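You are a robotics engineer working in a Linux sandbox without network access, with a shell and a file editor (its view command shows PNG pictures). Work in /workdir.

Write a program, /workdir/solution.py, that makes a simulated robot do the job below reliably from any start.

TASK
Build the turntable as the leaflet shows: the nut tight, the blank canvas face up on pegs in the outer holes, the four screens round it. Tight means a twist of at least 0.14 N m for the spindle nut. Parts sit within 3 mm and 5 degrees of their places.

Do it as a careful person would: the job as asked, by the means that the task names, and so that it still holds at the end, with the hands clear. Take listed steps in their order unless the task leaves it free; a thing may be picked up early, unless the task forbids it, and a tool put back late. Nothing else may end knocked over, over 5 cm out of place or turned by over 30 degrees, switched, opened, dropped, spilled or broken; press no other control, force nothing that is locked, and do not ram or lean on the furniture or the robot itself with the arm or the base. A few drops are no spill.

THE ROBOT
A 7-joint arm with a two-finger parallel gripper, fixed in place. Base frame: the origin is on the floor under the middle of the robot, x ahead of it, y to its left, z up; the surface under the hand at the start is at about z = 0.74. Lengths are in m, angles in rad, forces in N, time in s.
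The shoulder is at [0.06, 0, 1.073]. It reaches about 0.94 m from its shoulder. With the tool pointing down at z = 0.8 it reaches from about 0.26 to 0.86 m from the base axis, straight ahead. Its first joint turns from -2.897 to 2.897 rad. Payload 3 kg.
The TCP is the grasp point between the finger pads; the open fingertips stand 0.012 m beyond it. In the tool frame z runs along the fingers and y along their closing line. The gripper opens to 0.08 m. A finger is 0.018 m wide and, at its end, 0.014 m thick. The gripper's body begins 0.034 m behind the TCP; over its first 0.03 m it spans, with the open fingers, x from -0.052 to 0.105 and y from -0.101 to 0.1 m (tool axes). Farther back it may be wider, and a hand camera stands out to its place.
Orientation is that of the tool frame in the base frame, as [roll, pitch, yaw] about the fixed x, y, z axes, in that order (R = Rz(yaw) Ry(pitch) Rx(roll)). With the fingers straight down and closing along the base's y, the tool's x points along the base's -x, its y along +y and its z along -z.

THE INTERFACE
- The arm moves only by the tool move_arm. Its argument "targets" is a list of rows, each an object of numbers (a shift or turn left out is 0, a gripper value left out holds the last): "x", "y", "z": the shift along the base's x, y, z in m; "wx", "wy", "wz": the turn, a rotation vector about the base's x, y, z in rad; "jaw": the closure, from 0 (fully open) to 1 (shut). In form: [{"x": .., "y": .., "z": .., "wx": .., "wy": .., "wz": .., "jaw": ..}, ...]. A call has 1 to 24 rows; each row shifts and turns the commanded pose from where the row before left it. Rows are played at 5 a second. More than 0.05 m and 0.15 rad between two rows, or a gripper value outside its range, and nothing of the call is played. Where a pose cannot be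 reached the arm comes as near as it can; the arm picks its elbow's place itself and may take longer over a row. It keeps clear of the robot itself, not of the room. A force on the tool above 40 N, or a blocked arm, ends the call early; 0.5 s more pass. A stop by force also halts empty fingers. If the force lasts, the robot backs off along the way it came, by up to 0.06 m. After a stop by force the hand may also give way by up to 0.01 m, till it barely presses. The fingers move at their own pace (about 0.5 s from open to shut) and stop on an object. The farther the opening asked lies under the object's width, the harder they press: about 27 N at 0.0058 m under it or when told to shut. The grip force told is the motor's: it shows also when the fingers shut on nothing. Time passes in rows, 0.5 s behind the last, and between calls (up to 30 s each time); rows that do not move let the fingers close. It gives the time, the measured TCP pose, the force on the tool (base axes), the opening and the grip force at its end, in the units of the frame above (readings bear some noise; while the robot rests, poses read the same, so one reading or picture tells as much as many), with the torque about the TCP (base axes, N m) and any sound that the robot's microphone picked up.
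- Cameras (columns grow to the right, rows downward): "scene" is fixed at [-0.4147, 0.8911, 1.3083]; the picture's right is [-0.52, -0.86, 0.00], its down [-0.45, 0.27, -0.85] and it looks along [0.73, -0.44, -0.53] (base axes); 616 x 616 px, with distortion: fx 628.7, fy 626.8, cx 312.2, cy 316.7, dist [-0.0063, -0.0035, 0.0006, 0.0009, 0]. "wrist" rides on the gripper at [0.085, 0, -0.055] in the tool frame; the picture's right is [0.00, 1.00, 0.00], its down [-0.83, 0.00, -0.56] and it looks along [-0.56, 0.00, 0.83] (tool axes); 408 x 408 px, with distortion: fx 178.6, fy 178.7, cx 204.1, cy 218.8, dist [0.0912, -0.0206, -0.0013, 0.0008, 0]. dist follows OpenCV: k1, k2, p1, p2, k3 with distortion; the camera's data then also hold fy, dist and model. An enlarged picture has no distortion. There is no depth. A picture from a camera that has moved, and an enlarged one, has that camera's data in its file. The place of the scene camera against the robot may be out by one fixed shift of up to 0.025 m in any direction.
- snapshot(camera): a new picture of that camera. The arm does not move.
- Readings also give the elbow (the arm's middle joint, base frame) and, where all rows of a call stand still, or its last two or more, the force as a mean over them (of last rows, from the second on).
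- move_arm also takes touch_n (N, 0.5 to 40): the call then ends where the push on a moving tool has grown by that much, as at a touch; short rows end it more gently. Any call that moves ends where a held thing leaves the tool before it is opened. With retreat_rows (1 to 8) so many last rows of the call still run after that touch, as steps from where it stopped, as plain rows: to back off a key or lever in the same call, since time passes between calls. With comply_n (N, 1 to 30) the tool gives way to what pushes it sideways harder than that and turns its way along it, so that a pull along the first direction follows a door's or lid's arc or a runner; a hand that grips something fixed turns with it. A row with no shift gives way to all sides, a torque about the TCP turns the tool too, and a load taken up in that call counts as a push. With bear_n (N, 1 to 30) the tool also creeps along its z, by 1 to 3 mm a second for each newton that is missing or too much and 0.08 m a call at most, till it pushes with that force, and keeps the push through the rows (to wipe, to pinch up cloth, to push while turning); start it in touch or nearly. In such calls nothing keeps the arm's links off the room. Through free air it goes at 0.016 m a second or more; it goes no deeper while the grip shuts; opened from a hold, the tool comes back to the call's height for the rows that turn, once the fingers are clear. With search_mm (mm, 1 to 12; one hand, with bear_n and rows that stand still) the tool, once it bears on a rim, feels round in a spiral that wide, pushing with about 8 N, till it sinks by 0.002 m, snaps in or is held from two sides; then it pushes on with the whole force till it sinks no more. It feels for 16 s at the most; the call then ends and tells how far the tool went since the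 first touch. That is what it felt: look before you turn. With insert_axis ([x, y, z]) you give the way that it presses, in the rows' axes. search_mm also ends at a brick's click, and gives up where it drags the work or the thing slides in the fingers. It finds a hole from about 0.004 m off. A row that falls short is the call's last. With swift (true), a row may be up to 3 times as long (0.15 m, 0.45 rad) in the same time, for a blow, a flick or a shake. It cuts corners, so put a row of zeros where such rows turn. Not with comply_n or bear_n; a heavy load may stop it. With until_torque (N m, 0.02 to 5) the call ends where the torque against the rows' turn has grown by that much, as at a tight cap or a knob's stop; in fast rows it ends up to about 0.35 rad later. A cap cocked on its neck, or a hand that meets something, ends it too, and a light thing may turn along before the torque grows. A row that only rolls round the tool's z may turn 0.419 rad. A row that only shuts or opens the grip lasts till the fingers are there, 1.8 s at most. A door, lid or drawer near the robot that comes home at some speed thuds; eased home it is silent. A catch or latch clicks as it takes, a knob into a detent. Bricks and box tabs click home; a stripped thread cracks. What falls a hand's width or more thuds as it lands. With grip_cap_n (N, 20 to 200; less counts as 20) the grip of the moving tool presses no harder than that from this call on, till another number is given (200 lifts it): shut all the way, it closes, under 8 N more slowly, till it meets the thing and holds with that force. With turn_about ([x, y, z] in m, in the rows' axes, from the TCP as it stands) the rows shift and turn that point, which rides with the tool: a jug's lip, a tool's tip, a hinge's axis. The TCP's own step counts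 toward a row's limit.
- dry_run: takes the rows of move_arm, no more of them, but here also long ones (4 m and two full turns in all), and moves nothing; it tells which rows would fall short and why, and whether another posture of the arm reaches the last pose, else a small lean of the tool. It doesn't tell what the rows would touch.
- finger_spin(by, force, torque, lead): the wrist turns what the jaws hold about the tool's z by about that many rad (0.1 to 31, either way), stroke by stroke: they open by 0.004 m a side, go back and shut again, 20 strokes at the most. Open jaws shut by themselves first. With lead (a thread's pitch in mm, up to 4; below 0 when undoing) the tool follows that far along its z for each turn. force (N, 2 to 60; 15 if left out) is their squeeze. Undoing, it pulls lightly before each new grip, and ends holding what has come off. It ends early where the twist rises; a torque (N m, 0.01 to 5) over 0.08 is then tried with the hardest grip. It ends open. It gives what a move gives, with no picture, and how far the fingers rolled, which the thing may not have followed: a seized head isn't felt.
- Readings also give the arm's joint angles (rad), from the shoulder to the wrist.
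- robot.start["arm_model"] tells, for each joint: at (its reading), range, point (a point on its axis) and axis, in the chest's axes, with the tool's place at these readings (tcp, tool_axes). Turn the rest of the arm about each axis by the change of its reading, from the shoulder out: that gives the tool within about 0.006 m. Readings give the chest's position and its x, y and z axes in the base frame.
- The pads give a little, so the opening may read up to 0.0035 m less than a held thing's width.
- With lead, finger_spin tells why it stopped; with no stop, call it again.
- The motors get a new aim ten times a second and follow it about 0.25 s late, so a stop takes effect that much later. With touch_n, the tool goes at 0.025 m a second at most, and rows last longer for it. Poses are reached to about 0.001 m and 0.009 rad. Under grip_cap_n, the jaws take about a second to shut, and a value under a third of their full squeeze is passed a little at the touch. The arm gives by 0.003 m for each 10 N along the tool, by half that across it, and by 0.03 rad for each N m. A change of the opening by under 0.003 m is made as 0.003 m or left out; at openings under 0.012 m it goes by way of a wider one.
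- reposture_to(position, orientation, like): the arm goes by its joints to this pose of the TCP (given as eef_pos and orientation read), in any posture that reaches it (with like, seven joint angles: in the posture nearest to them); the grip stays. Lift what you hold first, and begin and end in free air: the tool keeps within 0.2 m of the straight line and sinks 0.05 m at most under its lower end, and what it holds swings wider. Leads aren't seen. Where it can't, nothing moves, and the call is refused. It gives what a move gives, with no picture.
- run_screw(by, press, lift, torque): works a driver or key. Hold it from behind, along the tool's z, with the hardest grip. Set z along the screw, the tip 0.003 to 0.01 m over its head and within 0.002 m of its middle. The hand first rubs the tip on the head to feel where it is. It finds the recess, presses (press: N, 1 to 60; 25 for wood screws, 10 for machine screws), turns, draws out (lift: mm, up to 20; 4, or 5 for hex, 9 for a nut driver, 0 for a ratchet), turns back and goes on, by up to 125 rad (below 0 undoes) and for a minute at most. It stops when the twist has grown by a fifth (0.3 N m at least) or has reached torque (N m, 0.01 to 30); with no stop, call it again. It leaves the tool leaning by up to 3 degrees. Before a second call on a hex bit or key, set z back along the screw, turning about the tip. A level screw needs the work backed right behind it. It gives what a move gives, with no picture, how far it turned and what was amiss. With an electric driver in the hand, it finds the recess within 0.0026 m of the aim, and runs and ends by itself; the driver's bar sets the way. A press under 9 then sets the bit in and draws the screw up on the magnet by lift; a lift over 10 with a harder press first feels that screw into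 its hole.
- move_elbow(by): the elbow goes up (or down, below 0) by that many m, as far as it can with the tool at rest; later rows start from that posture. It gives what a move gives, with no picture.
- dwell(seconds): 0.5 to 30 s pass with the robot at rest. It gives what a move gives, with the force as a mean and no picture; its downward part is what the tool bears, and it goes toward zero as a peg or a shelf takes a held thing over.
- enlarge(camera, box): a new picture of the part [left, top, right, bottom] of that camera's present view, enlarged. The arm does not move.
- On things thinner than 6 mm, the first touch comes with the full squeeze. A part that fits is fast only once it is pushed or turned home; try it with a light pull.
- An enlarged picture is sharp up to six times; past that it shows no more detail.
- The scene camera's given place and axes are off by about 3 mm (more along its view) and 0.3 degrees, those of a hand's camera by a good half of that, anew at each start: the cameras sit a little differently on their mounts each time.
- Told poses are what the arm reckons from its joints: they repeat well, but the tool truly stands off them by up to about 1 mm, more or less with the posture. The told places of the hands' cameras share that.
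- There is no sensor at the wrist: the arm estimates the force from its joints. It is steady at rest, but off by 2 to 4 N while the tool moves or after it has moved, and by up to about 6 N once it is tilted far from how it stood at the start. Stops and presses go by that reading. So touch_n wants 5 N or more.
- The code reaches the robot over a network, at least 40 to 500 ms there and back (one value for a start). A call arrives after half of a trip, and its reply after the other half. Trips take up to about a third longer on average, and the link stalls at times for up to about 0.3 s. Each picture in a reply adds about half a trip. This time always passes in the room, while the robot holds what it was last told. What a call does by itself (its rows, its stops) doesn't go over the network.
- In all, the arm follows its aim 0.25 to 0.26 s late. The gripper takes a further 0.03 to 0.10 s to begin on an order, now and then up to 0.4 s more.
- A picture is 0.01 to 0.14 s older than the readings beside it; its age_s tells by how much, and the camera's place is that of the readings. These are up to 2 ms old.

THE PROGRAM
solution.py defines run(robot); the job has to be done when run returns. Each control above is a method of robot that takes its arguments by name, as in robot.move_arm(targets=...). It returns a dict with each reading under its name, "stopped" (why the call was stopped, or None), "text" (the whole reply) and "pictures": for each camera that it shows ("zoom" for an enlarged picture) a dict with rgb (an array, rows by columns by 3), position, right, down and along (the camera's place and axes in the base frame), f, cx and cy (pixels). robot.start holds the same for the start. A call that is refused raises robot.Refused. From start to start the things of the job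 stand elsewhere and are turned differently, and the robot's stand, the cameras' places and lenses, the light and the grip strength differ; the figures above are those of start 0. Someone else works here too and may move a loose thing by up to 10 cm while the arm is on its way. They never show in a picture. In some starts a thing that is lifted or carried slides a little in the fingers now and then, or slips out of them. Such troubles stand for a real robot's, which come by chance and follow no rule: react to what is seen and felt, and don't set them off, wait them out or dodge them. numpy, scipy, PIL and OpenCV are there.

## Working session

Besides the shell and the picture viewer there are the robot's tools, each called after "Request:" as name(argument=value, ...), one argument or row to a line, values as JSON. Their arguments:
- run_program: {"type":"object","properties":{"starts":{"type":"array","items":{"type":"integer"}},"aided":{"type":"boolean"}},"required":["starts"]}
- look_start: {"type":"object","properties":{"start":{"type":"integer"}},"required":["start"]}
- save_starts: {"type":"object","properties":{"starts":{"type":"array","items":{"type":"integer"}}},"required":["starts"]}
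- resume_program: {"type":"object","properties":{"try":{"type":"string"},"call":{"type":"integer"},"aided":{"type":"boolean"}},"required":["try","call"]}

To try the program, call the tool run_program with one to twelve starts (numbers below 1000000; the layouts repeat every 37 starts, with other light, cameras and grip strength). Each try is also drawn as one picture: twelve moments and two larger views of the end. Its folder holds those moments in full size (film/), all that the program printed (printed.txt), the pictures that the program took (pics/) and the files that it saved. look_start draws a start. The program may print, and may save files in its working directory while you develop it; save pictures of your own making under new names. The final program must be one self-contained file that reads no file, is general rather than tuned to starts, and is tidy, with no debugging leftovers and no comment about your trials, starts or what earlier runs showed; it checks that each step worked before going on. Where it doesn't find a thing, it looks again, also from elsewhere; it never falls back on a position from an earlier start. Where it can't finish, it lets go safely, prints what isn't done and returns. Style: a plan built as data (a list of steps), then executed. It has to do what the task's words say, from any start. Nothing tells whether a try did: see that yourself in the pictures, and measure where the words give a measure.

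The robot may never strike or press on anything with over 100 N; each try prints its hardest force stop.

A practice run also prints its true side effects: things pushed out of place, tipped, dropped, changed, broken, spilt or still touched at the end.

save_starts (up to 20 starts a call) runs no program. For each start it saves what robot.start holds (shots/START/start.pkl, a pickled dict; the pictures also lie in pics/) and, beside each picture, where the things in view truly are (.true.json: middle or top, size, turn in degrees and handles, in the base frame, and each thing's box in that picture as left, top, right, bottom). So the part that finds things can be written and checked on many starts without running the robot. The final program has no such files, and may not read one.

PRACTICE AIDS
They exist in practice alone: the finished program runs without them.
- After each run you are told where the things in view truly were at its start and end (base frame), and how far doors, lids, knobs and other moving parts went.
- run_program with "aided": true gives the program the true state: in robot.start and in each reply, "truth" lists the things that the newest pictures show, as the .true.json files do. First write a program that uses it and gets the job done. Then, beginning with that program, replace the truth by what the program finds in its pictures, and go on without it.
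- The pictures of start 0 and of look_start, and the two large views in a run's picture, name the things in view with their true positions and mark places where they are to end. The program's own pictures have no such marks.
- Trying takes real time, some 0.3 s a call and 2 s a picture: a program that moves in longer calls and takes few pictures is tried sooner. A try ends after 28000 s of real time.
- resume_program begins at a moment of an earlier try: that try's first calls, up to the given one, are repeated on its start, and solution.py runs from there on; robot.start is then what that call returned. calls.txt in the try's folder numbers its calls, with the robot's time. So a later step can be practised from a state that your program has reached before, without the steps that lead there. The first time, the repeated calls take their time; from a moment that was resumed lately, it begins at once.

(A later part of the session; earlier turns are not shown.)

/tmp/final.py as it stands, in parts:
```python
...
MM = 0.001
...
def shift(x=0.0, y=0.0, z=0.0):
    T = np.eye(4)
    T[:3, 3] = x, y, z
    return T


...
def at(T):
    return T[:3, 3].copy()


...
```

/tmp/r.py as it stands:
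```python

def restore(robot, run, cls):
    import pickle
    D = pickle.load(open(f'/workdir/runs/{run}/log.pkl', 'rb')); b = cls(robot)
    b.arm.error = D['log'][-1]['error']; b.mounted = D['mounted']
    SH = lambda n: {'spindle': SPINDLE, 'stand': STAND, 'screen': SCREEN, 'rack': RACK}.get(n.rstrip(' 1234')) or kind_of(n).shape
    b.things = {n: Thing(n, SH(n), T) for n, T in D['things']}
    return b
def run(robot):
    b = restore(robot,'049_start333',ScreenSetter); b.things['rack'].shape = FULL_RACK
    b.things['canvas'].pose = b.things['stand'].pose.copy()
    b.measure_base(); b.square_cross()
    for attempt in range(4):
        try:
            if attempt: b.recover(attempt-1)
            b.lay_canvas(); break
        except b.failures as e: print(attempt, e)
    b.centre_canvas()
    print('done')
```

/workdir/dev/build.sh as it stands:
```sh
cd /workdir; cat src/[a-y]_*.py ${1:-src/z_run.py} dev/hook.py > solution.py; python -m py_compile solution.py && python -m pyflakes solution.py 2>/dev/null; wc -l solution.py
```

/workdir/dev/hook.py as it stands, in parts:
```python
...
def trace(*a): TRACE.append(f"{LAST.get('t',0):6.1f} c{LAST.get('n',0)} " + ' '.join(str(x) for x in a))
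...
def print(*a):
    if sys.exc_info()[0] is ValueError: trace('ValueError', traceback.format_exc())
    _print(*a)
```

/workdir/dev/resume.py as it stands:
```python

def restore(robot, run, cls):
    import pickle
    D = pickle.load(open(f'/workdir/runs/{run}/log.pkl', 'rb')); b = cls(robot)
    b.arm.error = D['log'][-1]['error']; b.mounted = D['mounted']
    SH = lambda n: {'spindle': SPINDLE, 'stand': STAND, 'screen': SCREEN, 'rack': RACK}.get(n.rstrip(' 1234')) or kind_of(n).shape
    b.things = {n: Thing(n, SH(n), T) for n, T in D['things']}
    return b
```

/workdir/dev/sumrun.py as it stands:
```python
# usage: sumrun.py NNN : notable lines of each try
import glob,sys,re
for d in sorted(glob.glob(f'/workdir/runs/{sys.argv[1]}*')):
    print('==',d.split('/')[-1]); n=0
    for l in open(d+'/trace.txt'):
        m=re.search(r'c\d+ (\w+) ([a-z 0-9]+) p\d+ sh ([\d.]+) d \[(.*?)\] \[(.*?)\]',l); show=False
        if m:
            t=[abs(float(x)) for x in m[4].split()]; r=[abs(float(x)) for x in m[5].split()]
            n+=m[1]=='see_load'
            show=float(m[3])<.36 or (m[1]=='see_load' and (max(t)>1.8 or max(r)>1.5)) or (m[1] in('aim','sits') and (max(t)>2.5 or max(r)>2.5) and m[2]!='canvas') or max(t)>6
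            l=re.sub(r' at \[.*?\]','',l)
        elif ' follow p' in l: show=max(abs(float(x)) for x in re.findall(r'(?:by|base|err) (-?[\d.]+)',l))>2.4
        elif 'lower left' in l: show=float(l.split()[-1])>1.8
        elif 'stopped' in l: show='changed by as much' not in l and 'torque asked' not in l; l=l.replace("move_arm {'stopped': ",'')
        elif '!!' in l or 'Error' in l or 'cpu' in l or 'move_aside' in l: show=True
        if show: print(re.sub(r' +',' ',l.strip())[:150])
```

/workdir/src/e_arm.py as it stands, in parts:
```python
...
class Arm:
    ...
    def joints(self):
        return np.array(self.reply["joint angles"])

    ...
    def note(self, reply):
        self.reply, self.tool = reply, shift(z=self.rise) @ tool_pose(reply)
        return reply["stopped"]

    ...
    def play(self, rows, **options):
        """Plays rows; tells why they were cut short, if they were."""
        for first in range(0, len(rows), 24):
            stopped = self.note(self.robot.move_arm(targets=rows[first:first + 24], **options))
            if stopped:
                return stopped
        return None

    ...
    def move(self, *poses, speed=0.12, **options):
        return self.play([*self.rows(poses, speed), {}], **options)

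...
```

Request:
run_program(
  starts=[363,364,365,366,367,368,369,370,371,372],
)

```text
start 363: the program ran to its end; ended at 1055 s after 604 calls; force stops 0; side effects: none; picture: runs/055_start363/film.png
truly, at the start (base frame, m): turntable base middle [0.365, 0.505, 0.776], turned -43.0 degrees; slide ring middle [0.444, 0.253, 0.746], turned 78.0 degrees; hub middle [0.543, 0.102, 0.756], turned -164.0 degrees; yellow arm middle [0.523, 0.238, 0.747], turned 39.0 degrees; orange arm middle [0.654, 0.169, 0.747], turned -44.0 degrees; brass collar middle [0.698, 0.431, 0.744], turned 15.0 degrees; canvas peg middle [0.488, 0.317, 0.763], turned 149.0 degrees; canvas peg middle [0.553, 0.363, 0.763], turned 171.0 degrees; canvas peg middle [0.729, 0.317, 0.763], turned 106.0 degrees; canvas peg middle [0.857, 0.264, 0.763], turned -172.0 degrees; blank canvas middle [0.179, 0.667, 0.798], turned -45.0 degrees; splash screen middle [0.028, 0.818, 0.799], turned 45.0 degrees; splash screen middle [0.05, 0.795, 0.799], turned 45.0 degrees; splash screen middle [0.074, 0.771, 0.799], turned 45.0 degrees; splash screen middle [0.095, 0.75, 0.799], turned 45.0 degrees; spindle nut middle [0.75, 0.237, 0.748], turned 26.0 degrees
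truly, at the end (base frame, m): turntable base middle [0.365, 0.505, 0.776], turned -43.0 degrees; yellow arm middle [0.365, 0.506, 0.787], turned 47.0 degrees; orange arm middle [0.366, 0.505, 0.787], turned -43.0 degrees; canvas peg middle [0.31, 0.447, 0.804], turned 165.0 degrees; canvas peg middle [0.42, 0.565, 0.804], turned -172.0 degrees; canvas peg middle [0.424, 0.45, 0.804], turned -161.0 degrees; canvas peg middle [0.307, 0.559, 0.804], turned -16.0 degrees; blank canvas middle [0.366, 0.505, 0.822], turned -133.0 degrees; splash screen middle [0.281, 0.414, 0.807], turned 137.0 degrees; splash screen middle [0.449, 0.596, 0.807], turned 137.0 degrees; splash screen middle [0.457, 0.422, 0.807], turned 47.0 degrees; splash screen middle [0.275, 0.59, 0.807], turned 47.0 degrees; leaflet middle [0.544, 0.766, 0.873], turned -47.0 degrees

start 364: the program ran to its end; ended at 976 s after 616 calls; force stops 0; side effects: none; picture: runs/055_start364/film.png
truly, at the start (base frame, m): turntable base middle [0.635, -0.025, 0.776], turned 0.0 degrees; slide ring middle [0.573, -0.232, 0.746], turned -61.0 degrees; hub middle [0.663, -0.217, 0.756], turned -179.0 degrees; yellow arm middle [0.579, -0.331, 0.747], turned -21.0 degrees; orange arm middle [0.746, -0.528, 0.747], turned -7.0 degrees; brass collar middle [0.501, -0.503, 0.744], turned -168.0 degrees; canvas peg middle [0.498, -0.236, 0.763], turned 54.0 degrees; canvas peg middle [0.758, -0.283, 0.772], turned -90.0 degrees; canvas peg middle [0.758, -0.337, 0.772], turned -90.0 degrees; canvas peg middle [0.86, -0.391, 0.763], turned -136.0 degrees; blank canvas middle [0.648, 0.245, 0.798], turned -90.0 degrees; splash screen middle [0.648, 0.459, 0.799], turned 0.0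 degrees; splash screen middle [0.648, 0.427, 0.799], turned 0.0 degrees; splash screen middle [0.648, 0.393, 0.799], turned 0.0 degrees; splash screen middle [0.648, 0.363, 0.799], turned 0.0 degrees; spindle nut middle [0.698, -0.449, 0.748], turned 157.0 degrees
truly, at the end (base frame, m): turntable base middle [0.635, -0.025, 0.776], turned 0.0 degrees; yellow arm middle [0.635, -0.025, 0.787], turned -1.0 degrees; orange arm middle [0.635, -0.025, 0.787], turned 88.0 degrees; canvas peg middle [0.555, -0.024, 0.804], turned 113.0 degrees; canvas peg middle [0.715, -0.025, 0.804], turned -136.0 degrees; canvas peg middle [0.631, -0.105, 0.804], turned -2.0 degrees; canvas peg middle [0.638, 0.055, 0.804], turned 177.0 degrees; blank canvas middle [0.635, -0.026, 0.822], turned 180.0 degrees; splash screen middle [0.511, -0.025, 0.807], turned 90.0 degrees; splash screen middle [0.759, -0.024, 0.807], turned 90.0 degrees; splash screen middle [0.635, 0.099, 0.807], turned 0.0 degrees; splash screen middle [0.635, -0.149, 0.807], turned 0.0 degrees; leaflet middle [0.927, 0.086, 0.873], turned -92.0 degrees

start 365: the program ran to its end; ended at 1126 s after 694 calls; force stops 0; side effects: none; picture: runs/055_start365/film.png
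truly, at the start (base frame, m): turntable base middle [0.413, 0.431, 0.776], turned -136.0 degrees; slide ring middle [0.445, 0.156, 0.746], turned -122.0 degrees; hub middle [0.51, 0.236, 0.756], turned -126.0 degrees; yellow arm middle [0.543, 0.112, 0.747], turned 33.0 degrees; orange arm middle [0.614, 0.08, 0.747], turned 43.0 degrees; brass collar middle [0.593, -0.023, 0.744], turned 11.0 degrees; canvas peg middle [0.676, 0.341, 0.763], turned 21.0 degrees; canvas peg middle [0.714, 0.287, 0.752], turned 137.0 degrees; canvas peg middle [0.77, 0.277, 0.752], turned 135.0 degrees; canvas peg middle [0.708, 0.017, 0.763], turned -5.0 degrees; blank canvas middle [0.214, 0.561, 0.798], turned -45.0 degrees; splash screen middle [0.063, 0.712, 0.799], turned 45.0 degrees; splash screen middle [0.086, 0.689, 0.799], turned 45.0 degrees; splash screen middle [0.11, 0.665, 0.799], turned 45.0 degrees; splash screen middle [0.131, 0.644, 0.799], turned 45.0 degrees; spindle nut middle [0.764, 0.12, 0.748], turned -126.0 degrees
truly, at the end (base frame, m): turntable base middle [0.413, 0.43, 0.776], turned -136.0 degrees; yellow arm middle [0.413, 0.431, 0.787], turned -134.0 degrees; orange arm middle [0.413, 0.431, 0.787], turned 136.0 degrees; canvas peg middle [0.469, 0.488, 0.804], turned 22.0 degrees; canvas peg middle [0.471, 0.375, 0.804], turned -96.0 degrees; canvas peg middle [0.355, 0.486, 0.804], turned -84.0 degrees; canvas peg middle [0.357, 0.374, 0.804], turned 70.0 degrees; blank canvas middle [0.414, 0.431, 0.822], turned -134.0 degrees; splash screen middle [0.324, 0.344, 0.807], turned 134.0 degrees; splash screen middle [0.501, 0.343, 0.807], turned 44.0 degrees; splash screen middle [0.327, 0.52, 0.807], turned 44.0 degrees; splash screen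 middle [0.501, 0.518, 0.807], turned -46.0 degrees; leaflet middle [0.655, 0.6, 0.873], turned -39.0 degrees
yellow arm in the hub: the yellow arm is not where it was

start 366: the program ran to its end; ended at 932 s after 611 calls; force stops 0; side effects: none; picture: runs/055_start366/film.png
truly, at the start (base frame, m): turntable base middle [0.309, 0.463, 0.776], turned -47.0 degrees; slide ring middle [0.57, 0.149, 0.746], turned 174.0 degrees; hub middle [0.429, 0.269, 0.756], turned -109.0 degrees; yellow arm middle [0.49, 0.207, 0.747], turned 45.0 degrees; orange arm middle [0.518, 0.036, 0.747], turned 145.0 degrees; brass collar middle [0.528, 0.316, 0.744], turned 110.0 degrees; canvas peg middle [0.463, 0.361, 0.763], turned -70.0 degrees; canvas peg middle [0.61, 0.36, 0.763], turned 107.0 degrees; canvas peg middle [0.633, 0.298, 0.772], turned -45.0 degrees; canvas peg middle [0.598, 0.224, 0.763], turned -12.0 degrees; blank canvas middle [0.144, 0.631, 0.798], turned -45.0 degrees; splash screen middle [-0.008, 0.783, 0.799], turned 45.0 degrees; splash screen middle [0.015, 0.76, 0.799], turned 45.0 degrees; splash screen middle [0.039, 0.736, 0.799], turned 45.0 degrees; splash screen middle [0.06, 0.715, 0.799], turned 45.0 degrees; spindle nut middle [0.648, 0.112, 0.748], turned 40.0 degrees
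truly, at the end (base frame, m): turntable base middle [0.309, 0.463, 0.776], turned -47.0 degrees; hub middle [0.308, 0.463, 0.782], turned -138.0 degrees; yellow arm middle [0.308, 0.463, 0.787], turned 43.0 degrees; orange arm middle [0.308, 0.463, 0.787], turned 133.0 degrees; canvas peg middle [0.254, 0.521, 0.804], turned -42.0 degrees; canvas peg middle [0.362, 0.404, 0.804], turned -165.0 degrees; canvas peg middle [0.249, 0.409, 0.804], turned -2.0 degrees; canvas peg middle [0.367, 0.518, 0.804], turned 0.0 degrees; blank canvas middle [0.309, 0.463, 0.822], turned -137.0 degrees; splash screen middle [0.217, 0.379, 0.807], turned 133.0 degrees; splash screen middle [0.394, 0.373, 0.807], turned 43.0 degrees; splash screen middle [0.224, 0.554, 0.807], turned 43.0 degrees; splash screen middle [0.399, 0.548, 0.807], turned 133.0 degrees; leaflet middle [0.606, 0.657, 0.873], turned -45.0 degrees

start 367: the program ran to its end; ended at 997 s after 614 calls; force stops 0; side effects: none; picture: runs/055_start367/film.png
truly, at the start (base frame, m): turntable base middle [0.321, 0.479, 0.776], turned 134.0 degrees; slide ring middle [0.502, 0.35, 0.746], turned -70.0 degrees; hub middle [0.436, 0.297, 0.756], turned 138.0 degrees; yellow arm middle [0.757, 0.207, 0.747], turned -176.0 degrees; orange arm middle [0.553, 0.129, 0.747], turned 61.0 degrees; brass collar middle [0.589, -0.016, 0.744], turned 78.0 degrees; canvas peg middle [0.646, 0.479, 0.763], turned -70.0 degrees; canvas peg middle [0.595, 0.336, 0.772], turned -45.0 degrees; canvas peg middle [0.469, 0.199, 0.763], turned 121.0 degrees; canvas peg middle [0.671, 0.26, 0.772], turned -45.0 degrees; blank canvas middle [0.144, 0.631, 0.798], turned -45.0 degrees; splash screen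 middle [-0.008, 0.783, 0.799], turned 45.0 degrees; splash screen middle [0.015, 0.76, 0.799], turned 45.0 degrees; splash screen middle [0.039, 0.736, 0.799], turned 45.0 degrees; splash screen middle [0.06, 0.715, 0.799], turned 45.0 degrees; spindle nut middle [0.643, 0.062, 0.748], turned -6.0 degrees
truly, at the end (base frame, m): turntable base middle [0.321, 0.479, 0.776], turned 134.0 degrees; yellow arm middle [0.321, 0.479, 0.787], turned 132.0 degrees; orange arm middle [0.321, 0.479, 0.787], turned 42.0 degrees; canvas peg middle [0.381, 0.533, 0.804], turned -103.0 degrees; canvas peg middle [0.267, 0.538, 0.804], turned 87.0 degrees; canvas peg middle [0.375, 0.419, 0.804], turned 134.0 degrees; canvas peg middle [0.262, 0.425, 0.804], turned 0.0 degrees; blank canvas middle [0.323, 0.479, 0.822], turned -137.0 degrees; splash screen middle [0.231, 0.392, 0.807], turned 134.0 degrees; splash screen middle [0.408, 0.39, 0.807], turned 44.0 degrees; splash screen middle [0.236, 0.568, 0.807], turned 44.0 degrees; splash screen middle [0.41, 0.565, 0.807], turned 134.0 degrees; leaflet middle [0.52, 0.728, 0.873], turned -49.0 degrees

start 368: the program ran to its end; ended at 1006 s after 690 calls; force stops 0; side effects: none; picture: runs/055_start368/film.png
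truly, at the start (base frame, m): turntable base middle [0.285, 0.426, 0.776], turned -45.0 degrees; slide ring middle [0.462, 0.303, 0.746], turned -82.0 degrees; hub middle [0.734, 0.167, 0.756], turned 13.0 degrees; yellow arm middle [0.547, 0.083, 0.747], turned -134.0 degrees; orange arm middle [0.446, 0.198, 0.747], turned -34.0 degrees; brass collar middle [0.713, 0.397, 0.744], turned -153.0 degrees; canvas peg middle [0.343, 0.203, 0.763], turned -93.0 degrees; canvas peg middle [0.559, 0.301, 0.772], turned -45.0 degrees; canvas peg middle [0.598, 0.262, 0.772], turned -45.0 degrees; canvas peg middle [0.56, -0.009, 0.763], turned 36.0 degrees; blank canvas middle [0.108, 0.596, 0.798], turned -45.0 degrees; splash screen middle [-0.043, 0.747, 0.799], turned 45.0 degrees; splash screen middle [-0.02, 0.725, 0.799], turned 45.0 degrees; splash screen middle [0.004, 0.701, 0.799], turned 45.0 degrees; splash screen middle [0.025, 0.68, 0.799], turned 45.0 degrees; spindle nut middle [0.615, 0.018, 0.748], turned 63.0 degrees
truly, at the end (base frame, m): turntable base middle [0.285, 0.426, 0.776], turned -45.0 degrees; slide ring middle [0.285, 0.426, 0.76], turned -90.0 degrees; hub middle [0.285, 0.427, 0.782], turned 46.0 degrees; yellow arm middle [0.285, 0.426, 0.787], turned -134.0 degrees; orange arm middle [0.285, 0.427, 0.787], turned -45.0 degrees; canvas peg middle [0.342, 0.37, 0.804], turned -124.0 degrees; canvas peg middle [0.34, 0.484, 0.804], turned -3.0 degrees; canvas peg middle [0.228, 0.483, 0.804], turned -15.0 degrees; canvas peg middle [0.229, 0.369, 0.804], turned 127.0 degrees; blank canvas middle [0.285, 0.428, 0.822], turned -134.0 degrees; splash screen middle [0.197, 0.339, 0.807], turned 135.0 degrees; splash screen middle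 [0.373, 0.339, 0.807], turned 45.0 degrees; splash screen middle [0.373, 0.515, 0.807], turned -45.0 degrees; splash screen middle [0.198, 0.514, 0.807], turned 45.0 degrees; leaflet middle [0.533, 0.604, 0.873], turned -31.0 degrees
hub on the ring: a move ended early: stopped in row 3: the held thing left the tool; the commanded pose is now the measured one

start 369: the program ran to its end; ended at 1107 s after 688 calls; force stops 0; side effects: none; picture: runs/055_start369/film.png
truly, at the start (base frame, m): turntable base middle [0.337, 0.397, 0.776], turned -48.0 degrees; slide ring middle [0.508, 0.041, 0.746], turned -53.0 degrees; hub middle [0.429, 0.192, 0.756], turned -21.0 degrees; yellow arm middle [0.525, 0.172, 0.747], turned 45.0 degrees; orange arm middle [0.698, 0.063, 0.747], turned -161.0 degrees; brass collar middle [0.558, 0.088, 0.744], turned -176.0 degrees; canvas peg middle [0.534, 0.311, 0.763], turned -150.0 degrees; canvas peg middle [0.539, 0.254, 0.763], turned 127.0 degrees; canvas peg middle [0.667, 0.341, 0.763], turned -149.0 degrees; canvas peg middle [0.62, 0.198, 0.763], turned 1.0 degrees; blank canvas middle [0.179, 0.596, 0.798], turned -45.0 degrees; splash screen middle [0.028, 0.747, 0.799], turned 45.0 degrees; splash screen middle [0.05, 0.725, 0.799], turned 45.0 degrees; splash screen middle [0.074, 0.701, 0.799], turned 45.0 degrees; splash screen middle [0.095, 0.68, 0.799], turned 45.0 degrees; spindle nut middle [0.59, 0.155, 0.748], turned 29.0 degrees
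truly, at the end (base frame, m): turntable base middle [0.336, 0.397, 0.776], turned -48.0 degrees; yellow arm middle [0.336, 0.397, 0.787], turned 42.0 degrees; orange arm middle [0.336, 0.396, 0.787], turned -49.0 degrees; canvas peg middle [0.389, 0.336, 0.804], turned -169.0 degrees; canvas peg middle [0.395, 0.45, 0.804], turned 63.0 degrees; canvas peg middle [0.283, 0.457, 0.804], turned 177.0 degrees; canvas peg middle [0.276, 0.343, 0.804], turned -107.0 degrees; blank canvas middle [0.337, 0.397, 0.822], turned -138.0 degrees; splash screen middle [0.244, 0.314, 0.807], turned 132.0 degrees; splash screen middle [0.419, 0.305, 0.807], turned 42.0 degrees; splash screen middle [0.429, 0.479, 0.807], turned -48.0 degrees; splash screen middle [0.253, 0.489, 0.807], turned 42.0 degrees; leaflet middle [0.546, 0.719, 0.873], turned -55.0 degrees
last look: not seen in place: screen 3

start 370: the program ran to its end; ended at 1294 s after 878 calls; force stops 0; side effects: none; picture: runs/055_start370/film.png
truly, at the start (base frame, m): turntable base middle [0.369, 0.457, 0.776], turned -46.0 degrees; slide ring middle [0.48, 0.196, 0.746], turned -50.0 degrees; hub middle [0.51, 0.266, 0.756], turned -142.0 degrees; yellow arm middle [0.525, 0.147, 0.747], turned 45.0 degrees; orange arm middle [0.581, 0.132, 0.747], turned 45.0 degrees; brass collar middle [0.653, 0.103, 0.744], turned -114.0 degrees; canvas peg middle [0.399, 0.215, 0.763], turned -146.0 degrees; canvas peg middle [0.39, 0.159, 0.763], turned 123.0 degrees; canvas peg middle [0.735, 0.268, 0.752], turned 136.0 degrees; canvas peg middle [0.614, -0.034, 0.763], turned -145.0 degrees; blank canvas middle [0.179, 0.596, 0.798], turned -45.0 degrees; splash screen middle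 [0.028, 0.747, 0.799], turned 45.0 degrees; splash screen middle [0.05, 0.725, 0.799], turned 45.0 degrees; splash screen middle [0.074, 0.701, 0.799], turned 45.0 degrees; splash screen middle [0.095, 0.68, 0.799], turned 45.0 degrees; spindle nut middle [0.609, 0.044, 0.748], turned 77.0 degrees
truly, at the end (base frame, m): turntable base middle [0.369, 0.457, 0.776], turned -46.0 degrees; yellow arm middle [0.369, 0.457, 0.787], turned 135.0 degrees; orange arm middle [0.368, 0.457, 0.787], turned -135.0 degrees; canvas peg middle [0.312, 0.514, 0.804], turned -131.0 degrees; canvas peg middle [0.311, 0.4, 0.804], turned 123.0 degrees; canvas peg middle [0.425, 0.514, 0.804], turned -99.0 degrees; canvas peg middle [0.425, 0.4, 0.804], turned 82.0 degrees; blank canvas middle [0.369, 0.457, 0.822], turned -135.0 degrees; splash screen middle [0.279, 0.371, 0.807], turned 134.0 degrees; splash screen middle [0.455, 0.368, 0.807], turned 44.0 degrees; splash screen middle [0.458, 0.543, 0.807], turned -46.0 degrees; splash screen middle [0.282, 0.546, 0.807], turned 44.0 degrees; leaflet middle [0.55, 0.722, 0.873], turned -54.0 degrees
nut tight: the nut does not get tight
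peg 2 in an outer hole: a move ended early: the held thing left the tool; the commanded pose is now the measured one
peg 4 in an outer hole: the peg 4 slid in the fingers

start 371: the program ran to its end; ended at 976 s after 669 calls; force stops 0; side effects: none; picture: runs/055_start371/film.png
truly, at the start (base frame, m): turntable base middle [0.28, 0.485, 0.776], turned -45.0 degrees; slide ring middle [0.403, 0.31, 0.746], turned 32.0 degrees; hub middle [0.552, 0.473, 0.756], turned -133.0 degrees; yellow arm middle [0.702, 0.401, 0.747], turned 155.0 degrees; orange arm middle [0.428, 0.227, 0.747], turned 32.0 degrees; brass collar middle [0.686, 0.23, 0.744], turned -163.0 degrees; canvas peg middle [0.415, 0.631, 0.763], turned 156.0 degrees; canvas peg middle [0.598, 0.412, 0.752], turned 104.0 degrees; canvas peg middle [0.598, 0.333, 0.772], turned -45.0 degrees; canvas peg middle [0.492, 0.162, 0.763], turned -62.0 degrees; blank canvas middle [0.108, 0.667, 0.798], turned -45.0 degrees; splash screen middle [-0.043, 0.818, 0.799], turned 45.0 degrees; splash screen middle [-0.02, 0.795, 0.799], turned 45.0 degrees; splash screen middle [0.004, 0.771, 0.799], turned 45.0 degrees; splash screen middle [0.025, 0.75, 0.799], turned 45.0 degrees; spindle nut middle [0.533, 0.189, 0.748], turned -122.0 degrees
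truly, at the end (base frame, m): turntable base middle [0.28, 0.485, 0.776], turned -45.0 degrees; hub middle [0.28, 0.485, 0.782], turned 133.0 degrees; yellow arm middle [0.28, 0.485, 0.787], turned 43.0 degrees; orange arm middle [0.28, 0.485, 0.787], turned -47.0 degrees; canvas peg middle [0.221, 0.43, 0.804], turned 124.0 degrees; canvas peg middle [0.338, 0.54, 0.804], turned -154.0 degrees; canvas peg middle [0.225, 0.543, 0.804], turned -61.0 degrees; canvas peg middle [0.334, 0.426, 0.804], turned 44.0 degrees; blank canvas middle [0.28, 0.484, 0.822], turned -136.0 degrees; splash screen middle [0.191, 0.398, 0.807], turned 135.0 degrees; splash screen middle [0.368, 0.573, 0.807], turned 135.0 degrees; splash screen middle [0.368, 0.398, 0.807], turned 45.0 degrees; splash screen middle [0.193, 0.573, 0.807], turned 45.0 degrees; leaflet middle [0.528, 0.737, 0.873], turned -37.0 degrees
peg 2 in an outer hole: the peg 1 is not where it was

start 372: the program ran to its end; ended at 1139 s after 667 calls; force stops 0; side effects: none; picture: runs/055_start372/film.png
truly, at the start (base frame, m): turntable base middle [0.458, 0.461, 0.776], turned -46.0 degrees; slide ring middle [0.516, 0.245, 0.746], turned 52.0 degrees; hub middle [0.887, 0.174, 0.756], turned 130.0 degrees; yellow arm middle [0.655, 0.222, 0.747], turned 37.0 degrees; orange arm middle [0.677, 0.161, 0.747], turned 45.0 degrees; brass collar middle [0.704, 0.069, 0.744], turned 163.0 degrees; canvas peg middle [0.595, 0.257, 0.763], turned -134.0 degrees; canvas peg middle [0.736, 0.336, 0.772], turned -45.0 degrees; canvas peg middle [0.774, 0.298, 0.772], turned -45.0 degrees; canvas peg middle [0.734, 0.134, 0.763], turned 70.0 degrees; blank canvas middle [0.285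, 0.631, 0.798], turned -45.0 degrees; splash screen middle [0.134, 0.783, 0.799], turned 45.0 degrees; splash screen middle [0.156, 0.76, 0.799], turned 45.0 degrees; splash screen middle [0.18, 0.736, 0.799], turned 45.0 degrees; splash screen middle [0.202, 0.715, 0.799], turned 45.0 degrees; spindle nut middle [0.75, 0.041, 0.748], turned 29.0 degrees
truly, at the end (base frame, m): turntable base middle [0.458, 0.461, 0.776], turned -46.0 degrees; yellow arm middle [0.458, 0.461, 0.787], turned 42.0 degrees; orange arm middle [0.458, 0.461, 0.787], turned 133.0 degrees; canvas peg middle [0.398, 0.407, 0.804], turned -122.0 degrees; canvas peg middle [0.513, 0.403, 0.804], turned 92.0 degrees; canvas peg middle [0.402, 0.519, 0.804], turned 92.0 degrees; canvas peg middle [0.517, 0.516, 0.804], turned 68.0 degrees; blank canvas middle [0.457, 0.461, 0.822], turned -136.0 degrees; splash screen middle [0.368, 0.376, 0.807], turned 134.0 degrees; splash screen middle [0.547, 0.547, 0.807], turned 134.0 degrees; splash screen middle [0.544, 0.372, 0.807], turned 44.0 degrees; splash screen middle [0.373, 0.551, 0.807], turned 44.0 degrees; leaflet middle [0.67, 0.714, 0.873], turned -37.0 degrees
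peg 4 in an outer hole: there is no way to take the peg 4
```

```bash
cd /workdir && python dev/sumrun.py 055 | grep -v "see_load canvas\| cpu \|sh 0.3[2-6]"
```

```text
== 055_start363
194.6 c138 lower left 22.5
208.2 c139 'stopped in row 3: it sank and bears again, or is held from t', 'the tool went since the first touch': [-0.0007, 0.0, -0.0006]} tcp [0.3367
252.8 c171 lower left 6.2
265.3 c172 'stopped in row 3: it sank and bears again, or is held from t', 'the tool went since the first touch': [-0.0005, 0.0, -0.0003]} tcp [0.3952
278.4 c181 sight collar p69 sh 0.21 d [-1.3 0.9 -0. ] [-0. 0. 0.]
991.2 c558 sits screen 3 p175 sh 0.64 d [ 0.2 2.7 -0.4] [ 1. -0.5 0.2]
== 055_start364
216.9 c165 follow p64 by -2.5 off base -2.6 err 0.0
312.9 c238 lower left 2.1
534.7 c301 follow p102 by -0.5 off base -2.8 err 0.0
583.3 c329 follow p111 by 0.0 off base -2.5 err 0.0
641.6 c367 follow p119 by 0.0 off base -2.5 err 0.0
659.4 c381 follow p123 by 0.0 off base -2.7 err 0.0
974.2 c614 sits screen 2 p187 sh 0.56 d [ 0.1 -3. 0.7] [-1.2 0.1 -0.1]
974.2 c615 sits screen 3 p188 sh 0.40 d [ 3.3 -0.3 0.2] [-0.1 -0.1 -1.9]
== 055_start365
173.4 c128 sight yellow arm p52 sh 0.09 d [ 0.4 -0.1 0. ] [-0. -0. -0.2]
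173.4 c128 sight yellow arm p52 sh 0.08 d [-3.2 -0.7 0. ] [ 0. -0. -1.8]
173.4 c128 !! take the yellow arm is not where it was
1005.6 c601 see_load screen 2 p194 sh 0.73 d [ 1.2 -0.1 -2.7] [-0.1 -0.7 -0. ]
1026.5 c616 lower left 3.1
1124.1 c693 sits screen 3 p225 sh 0.38 d [0.8 3.4 0.2] [ 0.1 -0. -1.2]
== 055_start366
175.3 c140 lower left 22.7
== 055_start367
== 055_start368
113.4 c97 'stopped in row 3: the held thing left the tool; the commande'} tcp [0.7328 0.1662 0.8191] F [1.8, 0.7, 0.5] w 0.0481
113.4 c97 !! travel a move ended early: stopped in row 3: the held thing left the tool; the commanded pose is now the measured one
169.0 c141 sight hub p74 sh 0.16 d [-0.3 0.6 -0. ] [ 0. 0. -1.9]
563.8 c334 follow p126 by 3.0 off base 2.6 err 0.0
655.5 c400 follow p143 by 0.0 off base 2.5 err 0.0
743.3 c465 follow p159 by 0.5 off base 2.5 err 0.0
764.1 c483 follow p166 by 0.5 off base 3.0 err 0.0
816.3 c521 follow p172 by 0.0 off base 3.0 err 0.0
818.8 c525 follow p174 by 0.0 off base 3.0 err 0.0
== 055_start369
861.3 c487 sight rack p146 sh 0.29 d [ 0.3 0.8 -0.1] [-0. 0. -0.5]
== 055_start370
308.4 c237 finger_spin {'stopped': 'the grip shut on nothing', 'fingers rolled': 5.061, 'strokes': 2} tcp [0.3663 0.4573 0.824 ] F [-0.5, 0.7, 1.0] w 
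310.5 c238 finger_spin {'stopped': 'the jaws are shut, and hold nothing'} tcp [0.3663 0.4573 0.824 ] F [-0.5, 0.8, 0.9] w 0.0
312.6 c239 finger_spin {'stopped': 'the jaws are shut, and hold nothing'} tcp [0.3663 0.4573 0.824 ] F [-0.8, 0.9, 1.2] w 0.0
314.8 c240 finger_spin {'stopped': 'the jaws are shut, and hold nothing'} tcp [0.3663 0.4573 0.824 ] F [-0.5, 0.9, 1.1] w 0.0
316.9 c241 finger_spin {'stopped': 'the jaws are shut, and hold nothing'} tcp [0.3663 0.4573 0.824 ] F [-0.5, 0.8, 1.0] w 0.0
319.0 c242 finger_spin {'stopped': 'the jaws are shut, and hold nothing'} tcp [0.3663 0.4573 0.824 ] F [-0.6, 0.7, 1.1] w 0.0
388.8 c303 see_load nut p116 sh 0.42 d [ 1. 0.1 -0.5] [-0. 2.4 -0. ]
687.5 c409 reposture_to {'stopped': 'the held thing left the tool; the commanded pose is now the '} tcp [0.6231 0.1253 0.8475] F [-2.7, 9.8, 1.5] w 0.
687.5 c409 !! travel a move ended early: the held thing left the tool; the commanded pose is now the measured one
848.7 c526 see_load peg 4 p191 sh 0.89 d [-0.9 0. 14.7] [-0.1 29.1 -0.3]
856.6 c531 !! take the peg 4 slid in the fingers
856.6 c531 !! move_aside the peg 4 slid in the fingers
975.3 c624 follow p230 by 0.5 off base 2.7 err 0.0
1114.3 c728 follow p251 by 0.5 off base 2.7 err 0.0
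1117.0 c732 follow p253 by 0.0 off base 2.7 err 0.0
1139.5 c749 sight rack p256 sh 0.28 d [ 0.5 -0.5 1.5] [ 0. -0. -0.3]
1293.0 c875 sits screen 1 p297 sh 0.78 d [ 2. -2.8 -0. ] [-1.6 -0.9 0.3]
== 055_start371
524.3 c300 sight peg 1 p100 sh 0.04 d [-0.2 0.1 0. ] [ 0. 0. -0.]
524.3 c300 sight peg 1 p100 sh 0.04 d [0.1 0.4 0. ] [ 0. -0. -0.]
524.3 c300 !! take the peg 1 is not where it was
811.5 c524 sight rack p176 sh 0.30 d [-0.1 -1.1 1.4] [0. 0. 0.2]
== 055_start372
245.5 c171 lower left 7.2
248.9 c172 'stopped in row 3: it sank and bears again, or is held from t', 'the tool went since the first touch': [0.0004, 0.0009, -0.0069]} tcp [0.48
```

```bash
cd /workdir && grep -n -B22 -A28 "does not get tight" runs/055_start370/trace.txt | cut -c1-250; grep -n "finger_spin" runs/055_start370/trace.txt | head -20 | cut -c1-250
```

```text
131: 308.4 c237     finger_spin {'stopped': 'the grip shut on nothing', 'fingers rolled': 5.061, 'strokes': 2} tcp [0.3663 0.4573 0.824 ] F [-0.5, 0.7, 1.0] w 0.0
132: 310.5 c238     finger_spin {'stopped': 'the jaws are shut, and hold nothing'} tcp [0.3663 0.4573 0.824 ] F [-0.5, 0.8, 0.9] w 0.0
133: 312.6 c239     finger_spin {'stopped': 'the jaws are shut, and hold nothing'} tcp [0.3663 0.4573 0.824 ] F [-0.8, 0.9, 1.2] w 0.0
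134: 314.8 c240     finger_spin {'stopped': 'the jaws are shut, and hold nothing'} tcp [0.3663 0.4573 0.824 ] F [-0.5, 0.9, 1.1] w 0.0
135: 316.9 c241     finger_spin {'stopped': 'the jaws are shut, and hold nothing'} tcp [0.3663 0.4573 0.824 ] F [-0.5, 0.8, 1.0] w 0.0
136: 319.0 c242     finger_spin {'stopped': 'the jaws are shut, and hold nothing'} tcp [0.3663 0.4573 0.824 ] F [-0.6, 0.7, 1.1] w 0.0
172: 503.1 c351     finger_spin {'fingers rolled': 17.628, 'strokes': 7} tcp [0.3691 0.4559 0.8234] F [-0.4, -0.7, -0.7] w 0.0446
173: 571.4 c352     finger_spin {'fingers rolled': 18.85, 'strokes': 7} tcp [0.3687 0.4567 0.8198] F [-0.6, -1.1, -0.1] w 0.0446
174: 591.8 c353     finger_spin {'stopped': 'the twist at the wrist rose to the torque asked for', 'fingers rolled': 0.733, 'strokes': 2} tcp [0.369  0.4565 0.8194] F [-0.6, -1.1, 0.9] w 0.0446
```

```bash
cd /workdir && sed -n '115,131p;137,176p' runs/055_start370/trace.txt | grep -v measure_base | cut -c1-280; grep -n "^ *2[23][0-9] " runs/055_start370/calls.txt | tr '\n' ';'
```

```text
 259.9 c210 check_neighbours peg 3 p77 sh 0.66 d [0.3 0.6 0.4] [-0. -0. -0.] at [ 0.6146 -0.0347  0.7634] 
 259.9 c210 check_neighbours peg 3 p77 sh 0.66 d [0.3 0.6 0.4] [-0. -0. -0.] at [ 0.6146 -0.0347  0.7634] 
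 259.9 c211 sight nut p78 sh 0.43 d [ 0.5 -0.6  0. ] [-0.  0. -0.] at [0.6092 0.044  0.74  ] 
 259.9 c211 sight nut p78 sh 0.43 d [ 0.5 -0.6  0. ] [-0.  0. -0.] at [0.6092 0.044  0.74  ] 
 261.8 c213 sight nut p79 sh 0.50 d [ 0.2 -0.2  0.2] [-0. -0. -0.] at [0.6091 0.0443 0.7402] 
 261.8 c213 sight nut p79 sh 0.50 d [ 0.2 -0.2  0.2] [-0. -0. -0.] at [0.6091 0.0443 0.7402] 
 261.8 c213 sight nut p79 sh 0.48 d [-0.3  0.1  0.4] [-0. -0. -0.] at [0.6094 0.0441 0.7404] 
 271.7 c222 see_load nut p80 sh 0.57 d [ 0.6 -0.1 -1.2] [ 0.   0.1 -0. ] at [0.61   0.0439 0.771 ] 
 271.7 c222 take nut lean 0 cost 0.4 w 0.029 F 22.4
 277.5 c226 see_load nut p81 sh 0.59 d [ 0. -0.  0.] [ 0.3 -0.   0. ] at [0.3985 0.4042 0.8519] 
 277.5 c227 aim spindle p82 sh 0.72 d [-0.6  0.8  0.2] [-0. -0. -0.] at [0.3685 0.4569 0.7402] 
 277.5 c227 aim spindle p82 sh 0.74 d [-0.6  0.8  0.1] [0. 0. 0.] at [0.3684 0.4569 0.7401] 
 279.8 c229 see_load nut p83 sh 0.55 d [0. 0. 0.] [ 0.2 -0.   0. ] at [0.3684 0.457  0.8218] 
 279.8 c230 aim spindle p84 sh 0.71 d [-0.   0.   0.1] [ 0. -0.  0.] at [0.3683 0.4569 0.7401] 
 287.1 c236     move_arm {'stopped': 'stopped in row 2: the force on the tool changed by as much a'} tcp [0.3678 0.4571 0.8257] F [-1.1, 0.8, 0.0] w 0.0293
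 287.1 c236 lower left 1.8
 308.4 c237     finger_spin {'stopped': 'the grip shut on nothing', 'fingers rolled': 5.061, 'strokes': 2} tcp [0.3663 0.4573 0.824 ] F [-0.5, 0.7, 1.0] w 0.0
 338.6 c276 follow p94 by 1.5 off base 2.0 err 0.0
 338.6 c276 look_over_table leaflet[0.472 0.668] holder[0.648 0.28 ] rack[0.06  0.712] stand[0.178 0.595] canvas[0.178 0.595] peg 1[0.389 0.159] peg 2[ 0.615 -0.035] peg 3[0.399 0.215] peg 4(L)[0.734 0.267] nut(A)[0.348 0.435 0.795]
 364.6 c286 follow p113 by 0.0 off base 2.0 err 0.0
 376.2 c291 sight nut p114 sh 0.35 d [-0.6  0.3 -0.5] [ 0.6 -2.1  0. ] at [0.3487 0.4349 0.7944] 
 376.2 c291 sight nut p114 sh 0.37 d [-1.3  0.3  0.5] [ 0.5 -0.9 -0. ] at [0.3491 0.4354 0.7954] 
 377.9 c293 sight nut p115 sh 0.35 d [-1.1 -0.   1.2] [0.  1.9 0. ] at [0.3499 0.4362 0.7966] 
 377.9 c293 sight nut p115 sh 0.36 d [-0.8 -0.4  0.7] [-1.3  1.6  0. ] at [0.3494 0.4362 0.7961] 
 377.9 c293 sight nut p115 sh 0.36 d [ 0.6 -0.  -1. ] [-0.2 -0.6 -0. ] at [0.349  0.4358 0.7951] 
 388.8 c303 see_load nut p116 sh 0.42 d [ 1.   0.1 -0.5] [-0.   2.4 -0. ] at [0.3498 0.4367 0.8256] 
 388.8 c303 take nut lean -22 cost 2.1 w 0.0293 F 22.2
 395.5 c308 see_load nut p117 sh 0.48 d [-0.5 -0.1  1.2] [ 0.1 -0.5  0. ] at [0.5215 0.1429 0.7981] 
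 397.4 c310 see_load nut p118 sh 0.49 d [-0.  0. -0.] [0. 0. 0.] at [0.5204 0.1416 0.7702] 
 403.6 c314     move_arm {'stopped': 'stopped in row 8: the force on the tool changed by as much a'} tcp [0.5205 0.1438 0.7596] F [-0.2, -0.2, 2.2] w 0.0285
 403.6 c314 lower left 1.5
 411.6 c321 check_neighbours peg 1 p119 sh 0.82 d [ 0.1 -0.   0.2] [-0. -0.  0.] at [0.3894 0.1592 0.7632] 
 411.6 c321 check_neighbours peg 1 p119 sh 0.82 d [ 0.1 -0.   0.2] [-0. -0.  0.] at [0.3894 0.1592 0.7632] 
 411.6 c321 check_neighbours peg 3 p119 sh 0.83 d [0.  0.1 0.1] [-0.  0. -0.] at [0.399  0.2149 0.7631] 
 411.6 c321 check_neighbours peg 3 p119 sh 0.83 d [0.  0.1 0.1] [-0.  0. -0.] at [0.399  0.2149 0.7631] 
 411.6 c322 sight nut p120 sh 0.47 d [ 0.6 -0.2  0. ] [-0. -0. -0.] at [0.521  0.1426 0.74  ] 
 411.6 c322 sight nut p120 sh 0.47 d [ 0.6 -0.2  0. ] [-0. -0. -0.] at [0.521  0.1426 0.74  ] 
 413.6 c324 sight nut p121 sh 0.49 d [0.2 0.1 0.1] [-0. -0. -0.] at [0.5209 0.1428 0.7401] 
 413.6 c324 sight nut p121 sh 0.49 d [0.2 0.1 0.1] [-0. -0. -0.] at [0.5209 0.1428 0.7401] 
 413.6 c324 sight nut p121 sh 0.49 d [-0.2 -0.   0.2] [-0. -0. -0.] at [0.521  0.1426 0.7402] 
 425.5 c335 see_load nut p122 sh 0.66 d [ 1. -0. -1.] [ 0.1  0.  -0. ] at [0.5213 0.1424 0.7712] 
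 425.5 c335 take nut lean 0 cost 0.3 w 0.0287 F 21.9
 433.2 c340 see_load nut p123 sh 0.66 d [-0.  0. -0.] [-0.1 -0.   0. ] at [0.3392 0.5082 0.852 ] 
 433.2 c341 aim spindle p124 sh 0.68 d [ 0.4 -0.3  0.2] [-0.  0. -0.] at [0.369  0.4565 0.7402] 
 433.2 c341 aim spindle p124 sh 0.68 d [ 0.4 -0.4  0.1] [-0. -0. -0.] at [0.369  0.4565 0.7401] 
 435.6 c343 see_load nut p125 sh 0.62 d [ 0. -0. -0.] [ 0.1 -0.   0. ] at [0.3698 0.4566 0.8219] 
 435.6 c344 aim spindle p126 sh 0.62 d [-0.2  0.2  0.4] [-0.  0. -0.] at [0.3687 0.4565 0.7404] 
 443.0 c350     move_arm {'stopped': 'stopped in row 2: the force on the tool changed by as much a'} tcp [0.3689 0.457  0.826 ] F [-1.1, -0.1, 0.6] w 0.0287
 443.0 c350 lower left 1.7
 503.1 c351     finger_spin {'fingers rolled': 17.628, 'strokes': 7} tcp [0.3691 0.4559 0.8234] F [-0.4, -0.7, -0.7] w 0.0446
 571.4 c352     finger_spin {'fingers rolled': 18.85, 'strokes': 7} tcp [0.3687 0.4567 0.8198] F [-0.6, -1.1, -0.1] w 0.0446
 591.8 c353     finger_spin {'stopped': 'the twist at the wrist rose to the torque asked for', 'fingers rolled': 0.733, 'strokes': 2} tcp [0.369  0.4565 0.8194] F [-0.6, -1.1, 0.9] w 0.0446
 593.0 c355 sits nut p127 sh 0.58 d [ 0.1 -0.   1.1] [ 0.1  0.1 -0. ] at [0.3688 0.4565 0.8051] 
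220:220 270.1 s move_arm;221:221 271.7 s move_arm;222:222 271.8 s enlarge;223:223 273.6 s move_arm;224:224 275.9 s reposture_to;225:225 277.5 s move_arm;226:226 277.6 s enlarge;227:227 278.3 s enlarge;228:228 279.8 s move_arm;229:229 279.9 s enlarge;230:230 280.6 s enlarge;231:231 281.9 s move_arm;232:232 283.0 s move_arm;233:233 284.0 s move_arm;234:234 285.0 s move_arm;235:235 286.0 s move_arm;236:236 287.1 s move_arm;237:237 308.4 s finger_spin;238:238 310.5 s finger_spin;239:239 312.6 s finger_spin;
```

```bash
cd /workdir && cat > dev/nuts.py <<'EOF'
import glob,re,sys,numpy as np
V=lambda s:np.array([float(x) for x in s.split()])
for f in sorted(glob.glob('runs/0*/trace.txt')):
    if int(f[5:8])<int(sys.argv[1]): continue
    L=open(f).read().split('\n'); idx=[i for i,l in enumerate(L) if 'finger_spin' in l]
    if not idx: continue
    sp=V(re.search(r'at \[(.*?)\]',[l for l in L[:idx[0]] if 'aim spindle' in l][-1])[1])
    t0=[l for l in L[idx[0]-4:idx[0]] if 'tcp' in l]; left=[l for l in L[:idx[0]] if 'lower left' in l][-1].split()[-1]
    T=lambda l:V(re.search(r'tcp \[(.*?)\]',l)[1])
    ts=[T(l) for l in t0[-1:]+[L[i] for i in idx[:3]]]
    rolls=[float(m[1]) for i in idx for m in [re.search(r"rolled': ([\d.]+)",L[i])] if m]
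    print(f[5:17],left,' '.join(str(np.round((t-sp)[:2]*1e3,1)) for t in ts),np.round(np.diff([t[2] for t in ts])*1e3,1),np.round(rolls,1),round(sum(rolls),1))
EOF
python dev/nuts.py 49
```

```text
049_start333 0.9 [ 0.  -0.2] [0.2 0.4] [0.  0.3] [ 0.  -0.1] [-2.9 -2.2 -1.1] [18.2 15.7  3.6] 37.5
049_start334 1.3 [0.2 0.4] [-0.1 -0.3] [0.3 0. ] [0.2 0.1] [-4.1 -1.8 -0.5] [17.8 15.7  4.1] 37.6
049_start335 1.4 [ 0.  -0.1] [ 0.9 -1.3] [-0.4 -0.4] [ 0.4 -0.8] [-3.2 -3.3 -0.5] [18.7 15.7  2.4] 36.7
049_start336 1.3 [0.7 0.1] [0.  0.3] [0.4 0.3] [0.5 0. ] [-2.7 -1.9  0.4] [18.  15.7  3.6] 37.3
049_start337 0.3 [-0.2 -0.1] [-0.3 -0.1] [0.1 0. ] [ 0.  -0.1] [-2.8 -1.5  0.1] [19.5 15.7  2.4] 37.6
049_start338 1.7 [0.8 0.1] [0.5 0.8] [1. 1.] [0.9 0.4] [-2.5 -2.6 -0.9] [17.6 15.7  4.1] 37.4
049_start339 1.7 [-0.3 -0.5] [ 0.  -0.6] [ 0.  -0.4] [ 0.  -0.7] [-2.6 -2.7 -0.5] [17.8 15.7  3.6] 37.2
049_start341 1.2 [0. 0.] [-1.  -0.1] [-0.6 -0.1] [-0.6 -0.1] [-2.9 -2.1 -0.4] [17.6 15.9  3.9] 37.4
049_start342 1.2 [-0.2  0.3] [0.1 0.3] [-0.3  0.1] [0.2 0.3] [-3.7 -2.  -0.1] [19.7 15.5  1.9] 37.2
053_start343 1.5 [-0.1  0.6] [0.1 0. ] [-0.1  0.4] [-0.1  0.7] [-3.4 -2.6 -0.7] [18.3 15.7  3.2] 37.2
053_start344 0.9 [0.5 0. ] [ 0.1 -0.1] [ 0.1 -0.2] [ 0.1 -0.3] [-3.3 -3.7 -0.9] [17.8 15.7  3.6] 37.2
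053_start345 1.7 [0.2 0. ] [ 0.1 -0.1] [ 0.3 -0.1] [0.4 0.3] [-3.4 -2.  -0.8] [18.3 15.7  3.2] 37.3
053_start346 1.6 [0. 0.] [0.1 0.5] [-0.2  0.7] [0.2 0.2] [-3.3 -2.7 -1. ] [17.1 15.7  4.6] 37.4
053_start347 1.9 [-0.1  0. ] [-0.6 -0.3] [-0.2  0.3] [-0.4  0. ] [-2.  -2.1 -0.1] [18.5 15.7  3.2] 37.4
053_start348 1.6 [0.2 0.6] [0.  0.6] [0. 0.] [0.1 0.9] [-4.2 -2.8  0.1] [18.3 15.7  3.2] 37.2
053_start349 1.3 [-0.2 -0.1] [0. 0.] [0.1 0.2] [-0.5 -0.1] [-2.4 -2.7 -0.9] [18.5 15.7  3.2] 37.4
053_start350 0.9 [-0.3  0.1] [-0.9  1. ] [-0.2  0.6] [-0.1  0.3] [-3.  -1.8 -0.5] [18.2 15.7  3.6] 37.5
053_start351 0.8 [-0.7  0.3] [-0.5  0.6] [-0.3  0.3] [0.  0.3] [-2.6 -1.9  0. ] [19.7 15.7  1.9] 37.4
053_start352 1.7 [0.2 0.5] [0.1 1. ] [0.  0.7] [0.2 0.8] [-3.4 -3.1 -0.7] [18.2 15.7  3.2] 37.1
054_start353 2.0 [0.9 0.7] [ 0.2 -0.4] [-0.2 -0.1] [-0.1  0. ] [-2.9 -3.5 -0.9] [17.8 15.7  4.1] 37.6
054_start354 2.0 [0.  0.5] [-0.2 -0.6] [ 0.  -0.4] [-0.3  0.1] [-2.8 -2.5 -1. ] [17.8 15.5  4.1] 37.4
054_start355 1.4 [-0.4 -0.1] [-0.7  0.2] [-0.8  0.3] [ 0.2 -0.5] [-4.1 -2.5 -0.9] [18.8 15.7  2.4] 36.9
054_start356 1.2 [ 0.3 -0.3] [1.1 0.3] [ 0.5 -0.4] [ 0.5 -0.2] [-3.5 -2.  -0.3] [18.  15.7  3.6] 37.3
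054_start357 3.2 [1.5 0.5] [0.3 0.4] [-0.4  0.2] [0.2 0.2] [-2.7 -2.5 -1.2] [18.5 15.7  3.2] 37.4
054_start358 0.6 [-0.2  0.3] [-0.2  0.3] [-0.3  0.2] [-0.2  0.5] [-2.6 -2.7 -0.8] [17.5 15.7  4.1] 37.2
054_start359 1.2 [0.3 0.3] [-0.1  0. ] [-0.3  0.5] [-0.3  0.3] [-3.3 -1.7 -0.7] [19.5 15.7  2.3] 37.5
054_start360 1.7 [1.  0.5] [ 0.7 -1.1] [ 0.5 -0.2] [ 0.3 -0.3] [-3.6 -2.3 -0.4] [17.8 15.7  4.1] 37.6
054_start361 0.8 [-0.1  0.1] [ 0.6 -0.3] [-0.2 -0.1] [0.  0.4] [-3.6 -2.8 -0.7] [18.  15.7  3.5] 37.2
054_start362 1.5 [0.3 0. ] [0.5 0.1] [0.6 0.4] [0.3 0.5] [-2.5 -3.  -0.7] [18.2 15.7  3.6] 37.5
055_start363 1.4 [-0.2 -0.2] [-0.3  0.1] [-0.7 -0.3] [-0.3 -0.5] [-2.7 -2.6  0.4] [20.  16.4  0.7] 37.1
055_start364 2.1 [-0.2 -0.5] [-0.1  0.1] [-0.1 -0.2] [-4.5 -2.7] [19.2 18. ] 37.2
055_start365 0.7 [-0.4 -0.5] [-0.1 -0.5] [-0.1 -1.2] [-0.3 -0.3] [-3.  -2.1 -0.8] [18.3 15.5  3.2] 37.1
055_start366 1.3 [-0.1  0.3] [ 0.  -0.7] [ 0.4 -0.6] [ 0.7 -0.4] [-3.  -3.7 -0.3] [18.8 15.7  2.4] 36.9
055_start367 1.2 [-0.8  0.1] [ 0.2 -0.4] [ 0.7 -0.3] [-0.2 -0.6] [-3.1 -1.9 -0.1] [19.5 15.7  1.9] 37.2
055_start368 0.9 [-0.6 -0.4] [-0.4 -0.4] [-0.5 -0.4] [-0.5 -0.7] [-3.4 -1.9 -0.2] [17.6 15.5  4.1] 37.2
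055_start369 1.7 [-0.2 -0.4] [0.5 0.3] [0.5 0.7] [0.4 0.3] [-2.9 -3.1 -0.4] [18.  15.7  3.6] 37.3
055_start370 1.8 [-0.5  0.2] [-2.   0.4] [-2.   0.4] [-2.   0.4] [-1.7  0.   0. ] [ 5.1 17.6 18.8  0.7] 42.3
055_start371 1.4 [0.3 0.6] [0.3 0.3] [0.1 0.5] [-0.2  0.4] [-2.3 -2.1 -0.5] [18.3 15.7  3.5] 37.5
055_start372 1.5 [-0.1  0.2] [0.4 1. ] [-0.2  0.3] [ 0.1 -0.2] [-3.5 -2.6 -0.5] [18.2 15.7  3.6] 37.5
```

```bash
cd /workdir && cat dev/resume.py - > /tmp/r.py <<'EOF'
def run(robot):
    b = restore(robot,'055_start370',ScreenSetter); arm=b.arm
    def show(t,s): print(t, str(s)[:40], at(arm.tool).round(4), arm.reply['force'], arm.reply['torque'], arm.width, arm.joints[6])
    show('start',None)
    for k in range(2):
        T=arm.tool
        s=arm.play([{'wz':-0.15}]*7+[{}], bear_n=4); show('roll',s)
        T=arm.tool
        s=arm.move(shift(z=4*MM)@T, speed=0.005, touch_n=5); show('pull',s)
        s=arm.move(shift(z=-1*MM)@T, speed=0.01, touch_n=6); show('down',s)
    r=robot.finger_spin(by=20, force=15, torque=.2, lead=1.25); arm.note(r); show('spin',(r['stopped'],r.get('fingers rolled')))
EOF
sh dev/build.sh /tmp/r.py
```

```text
2213 solution.py
```

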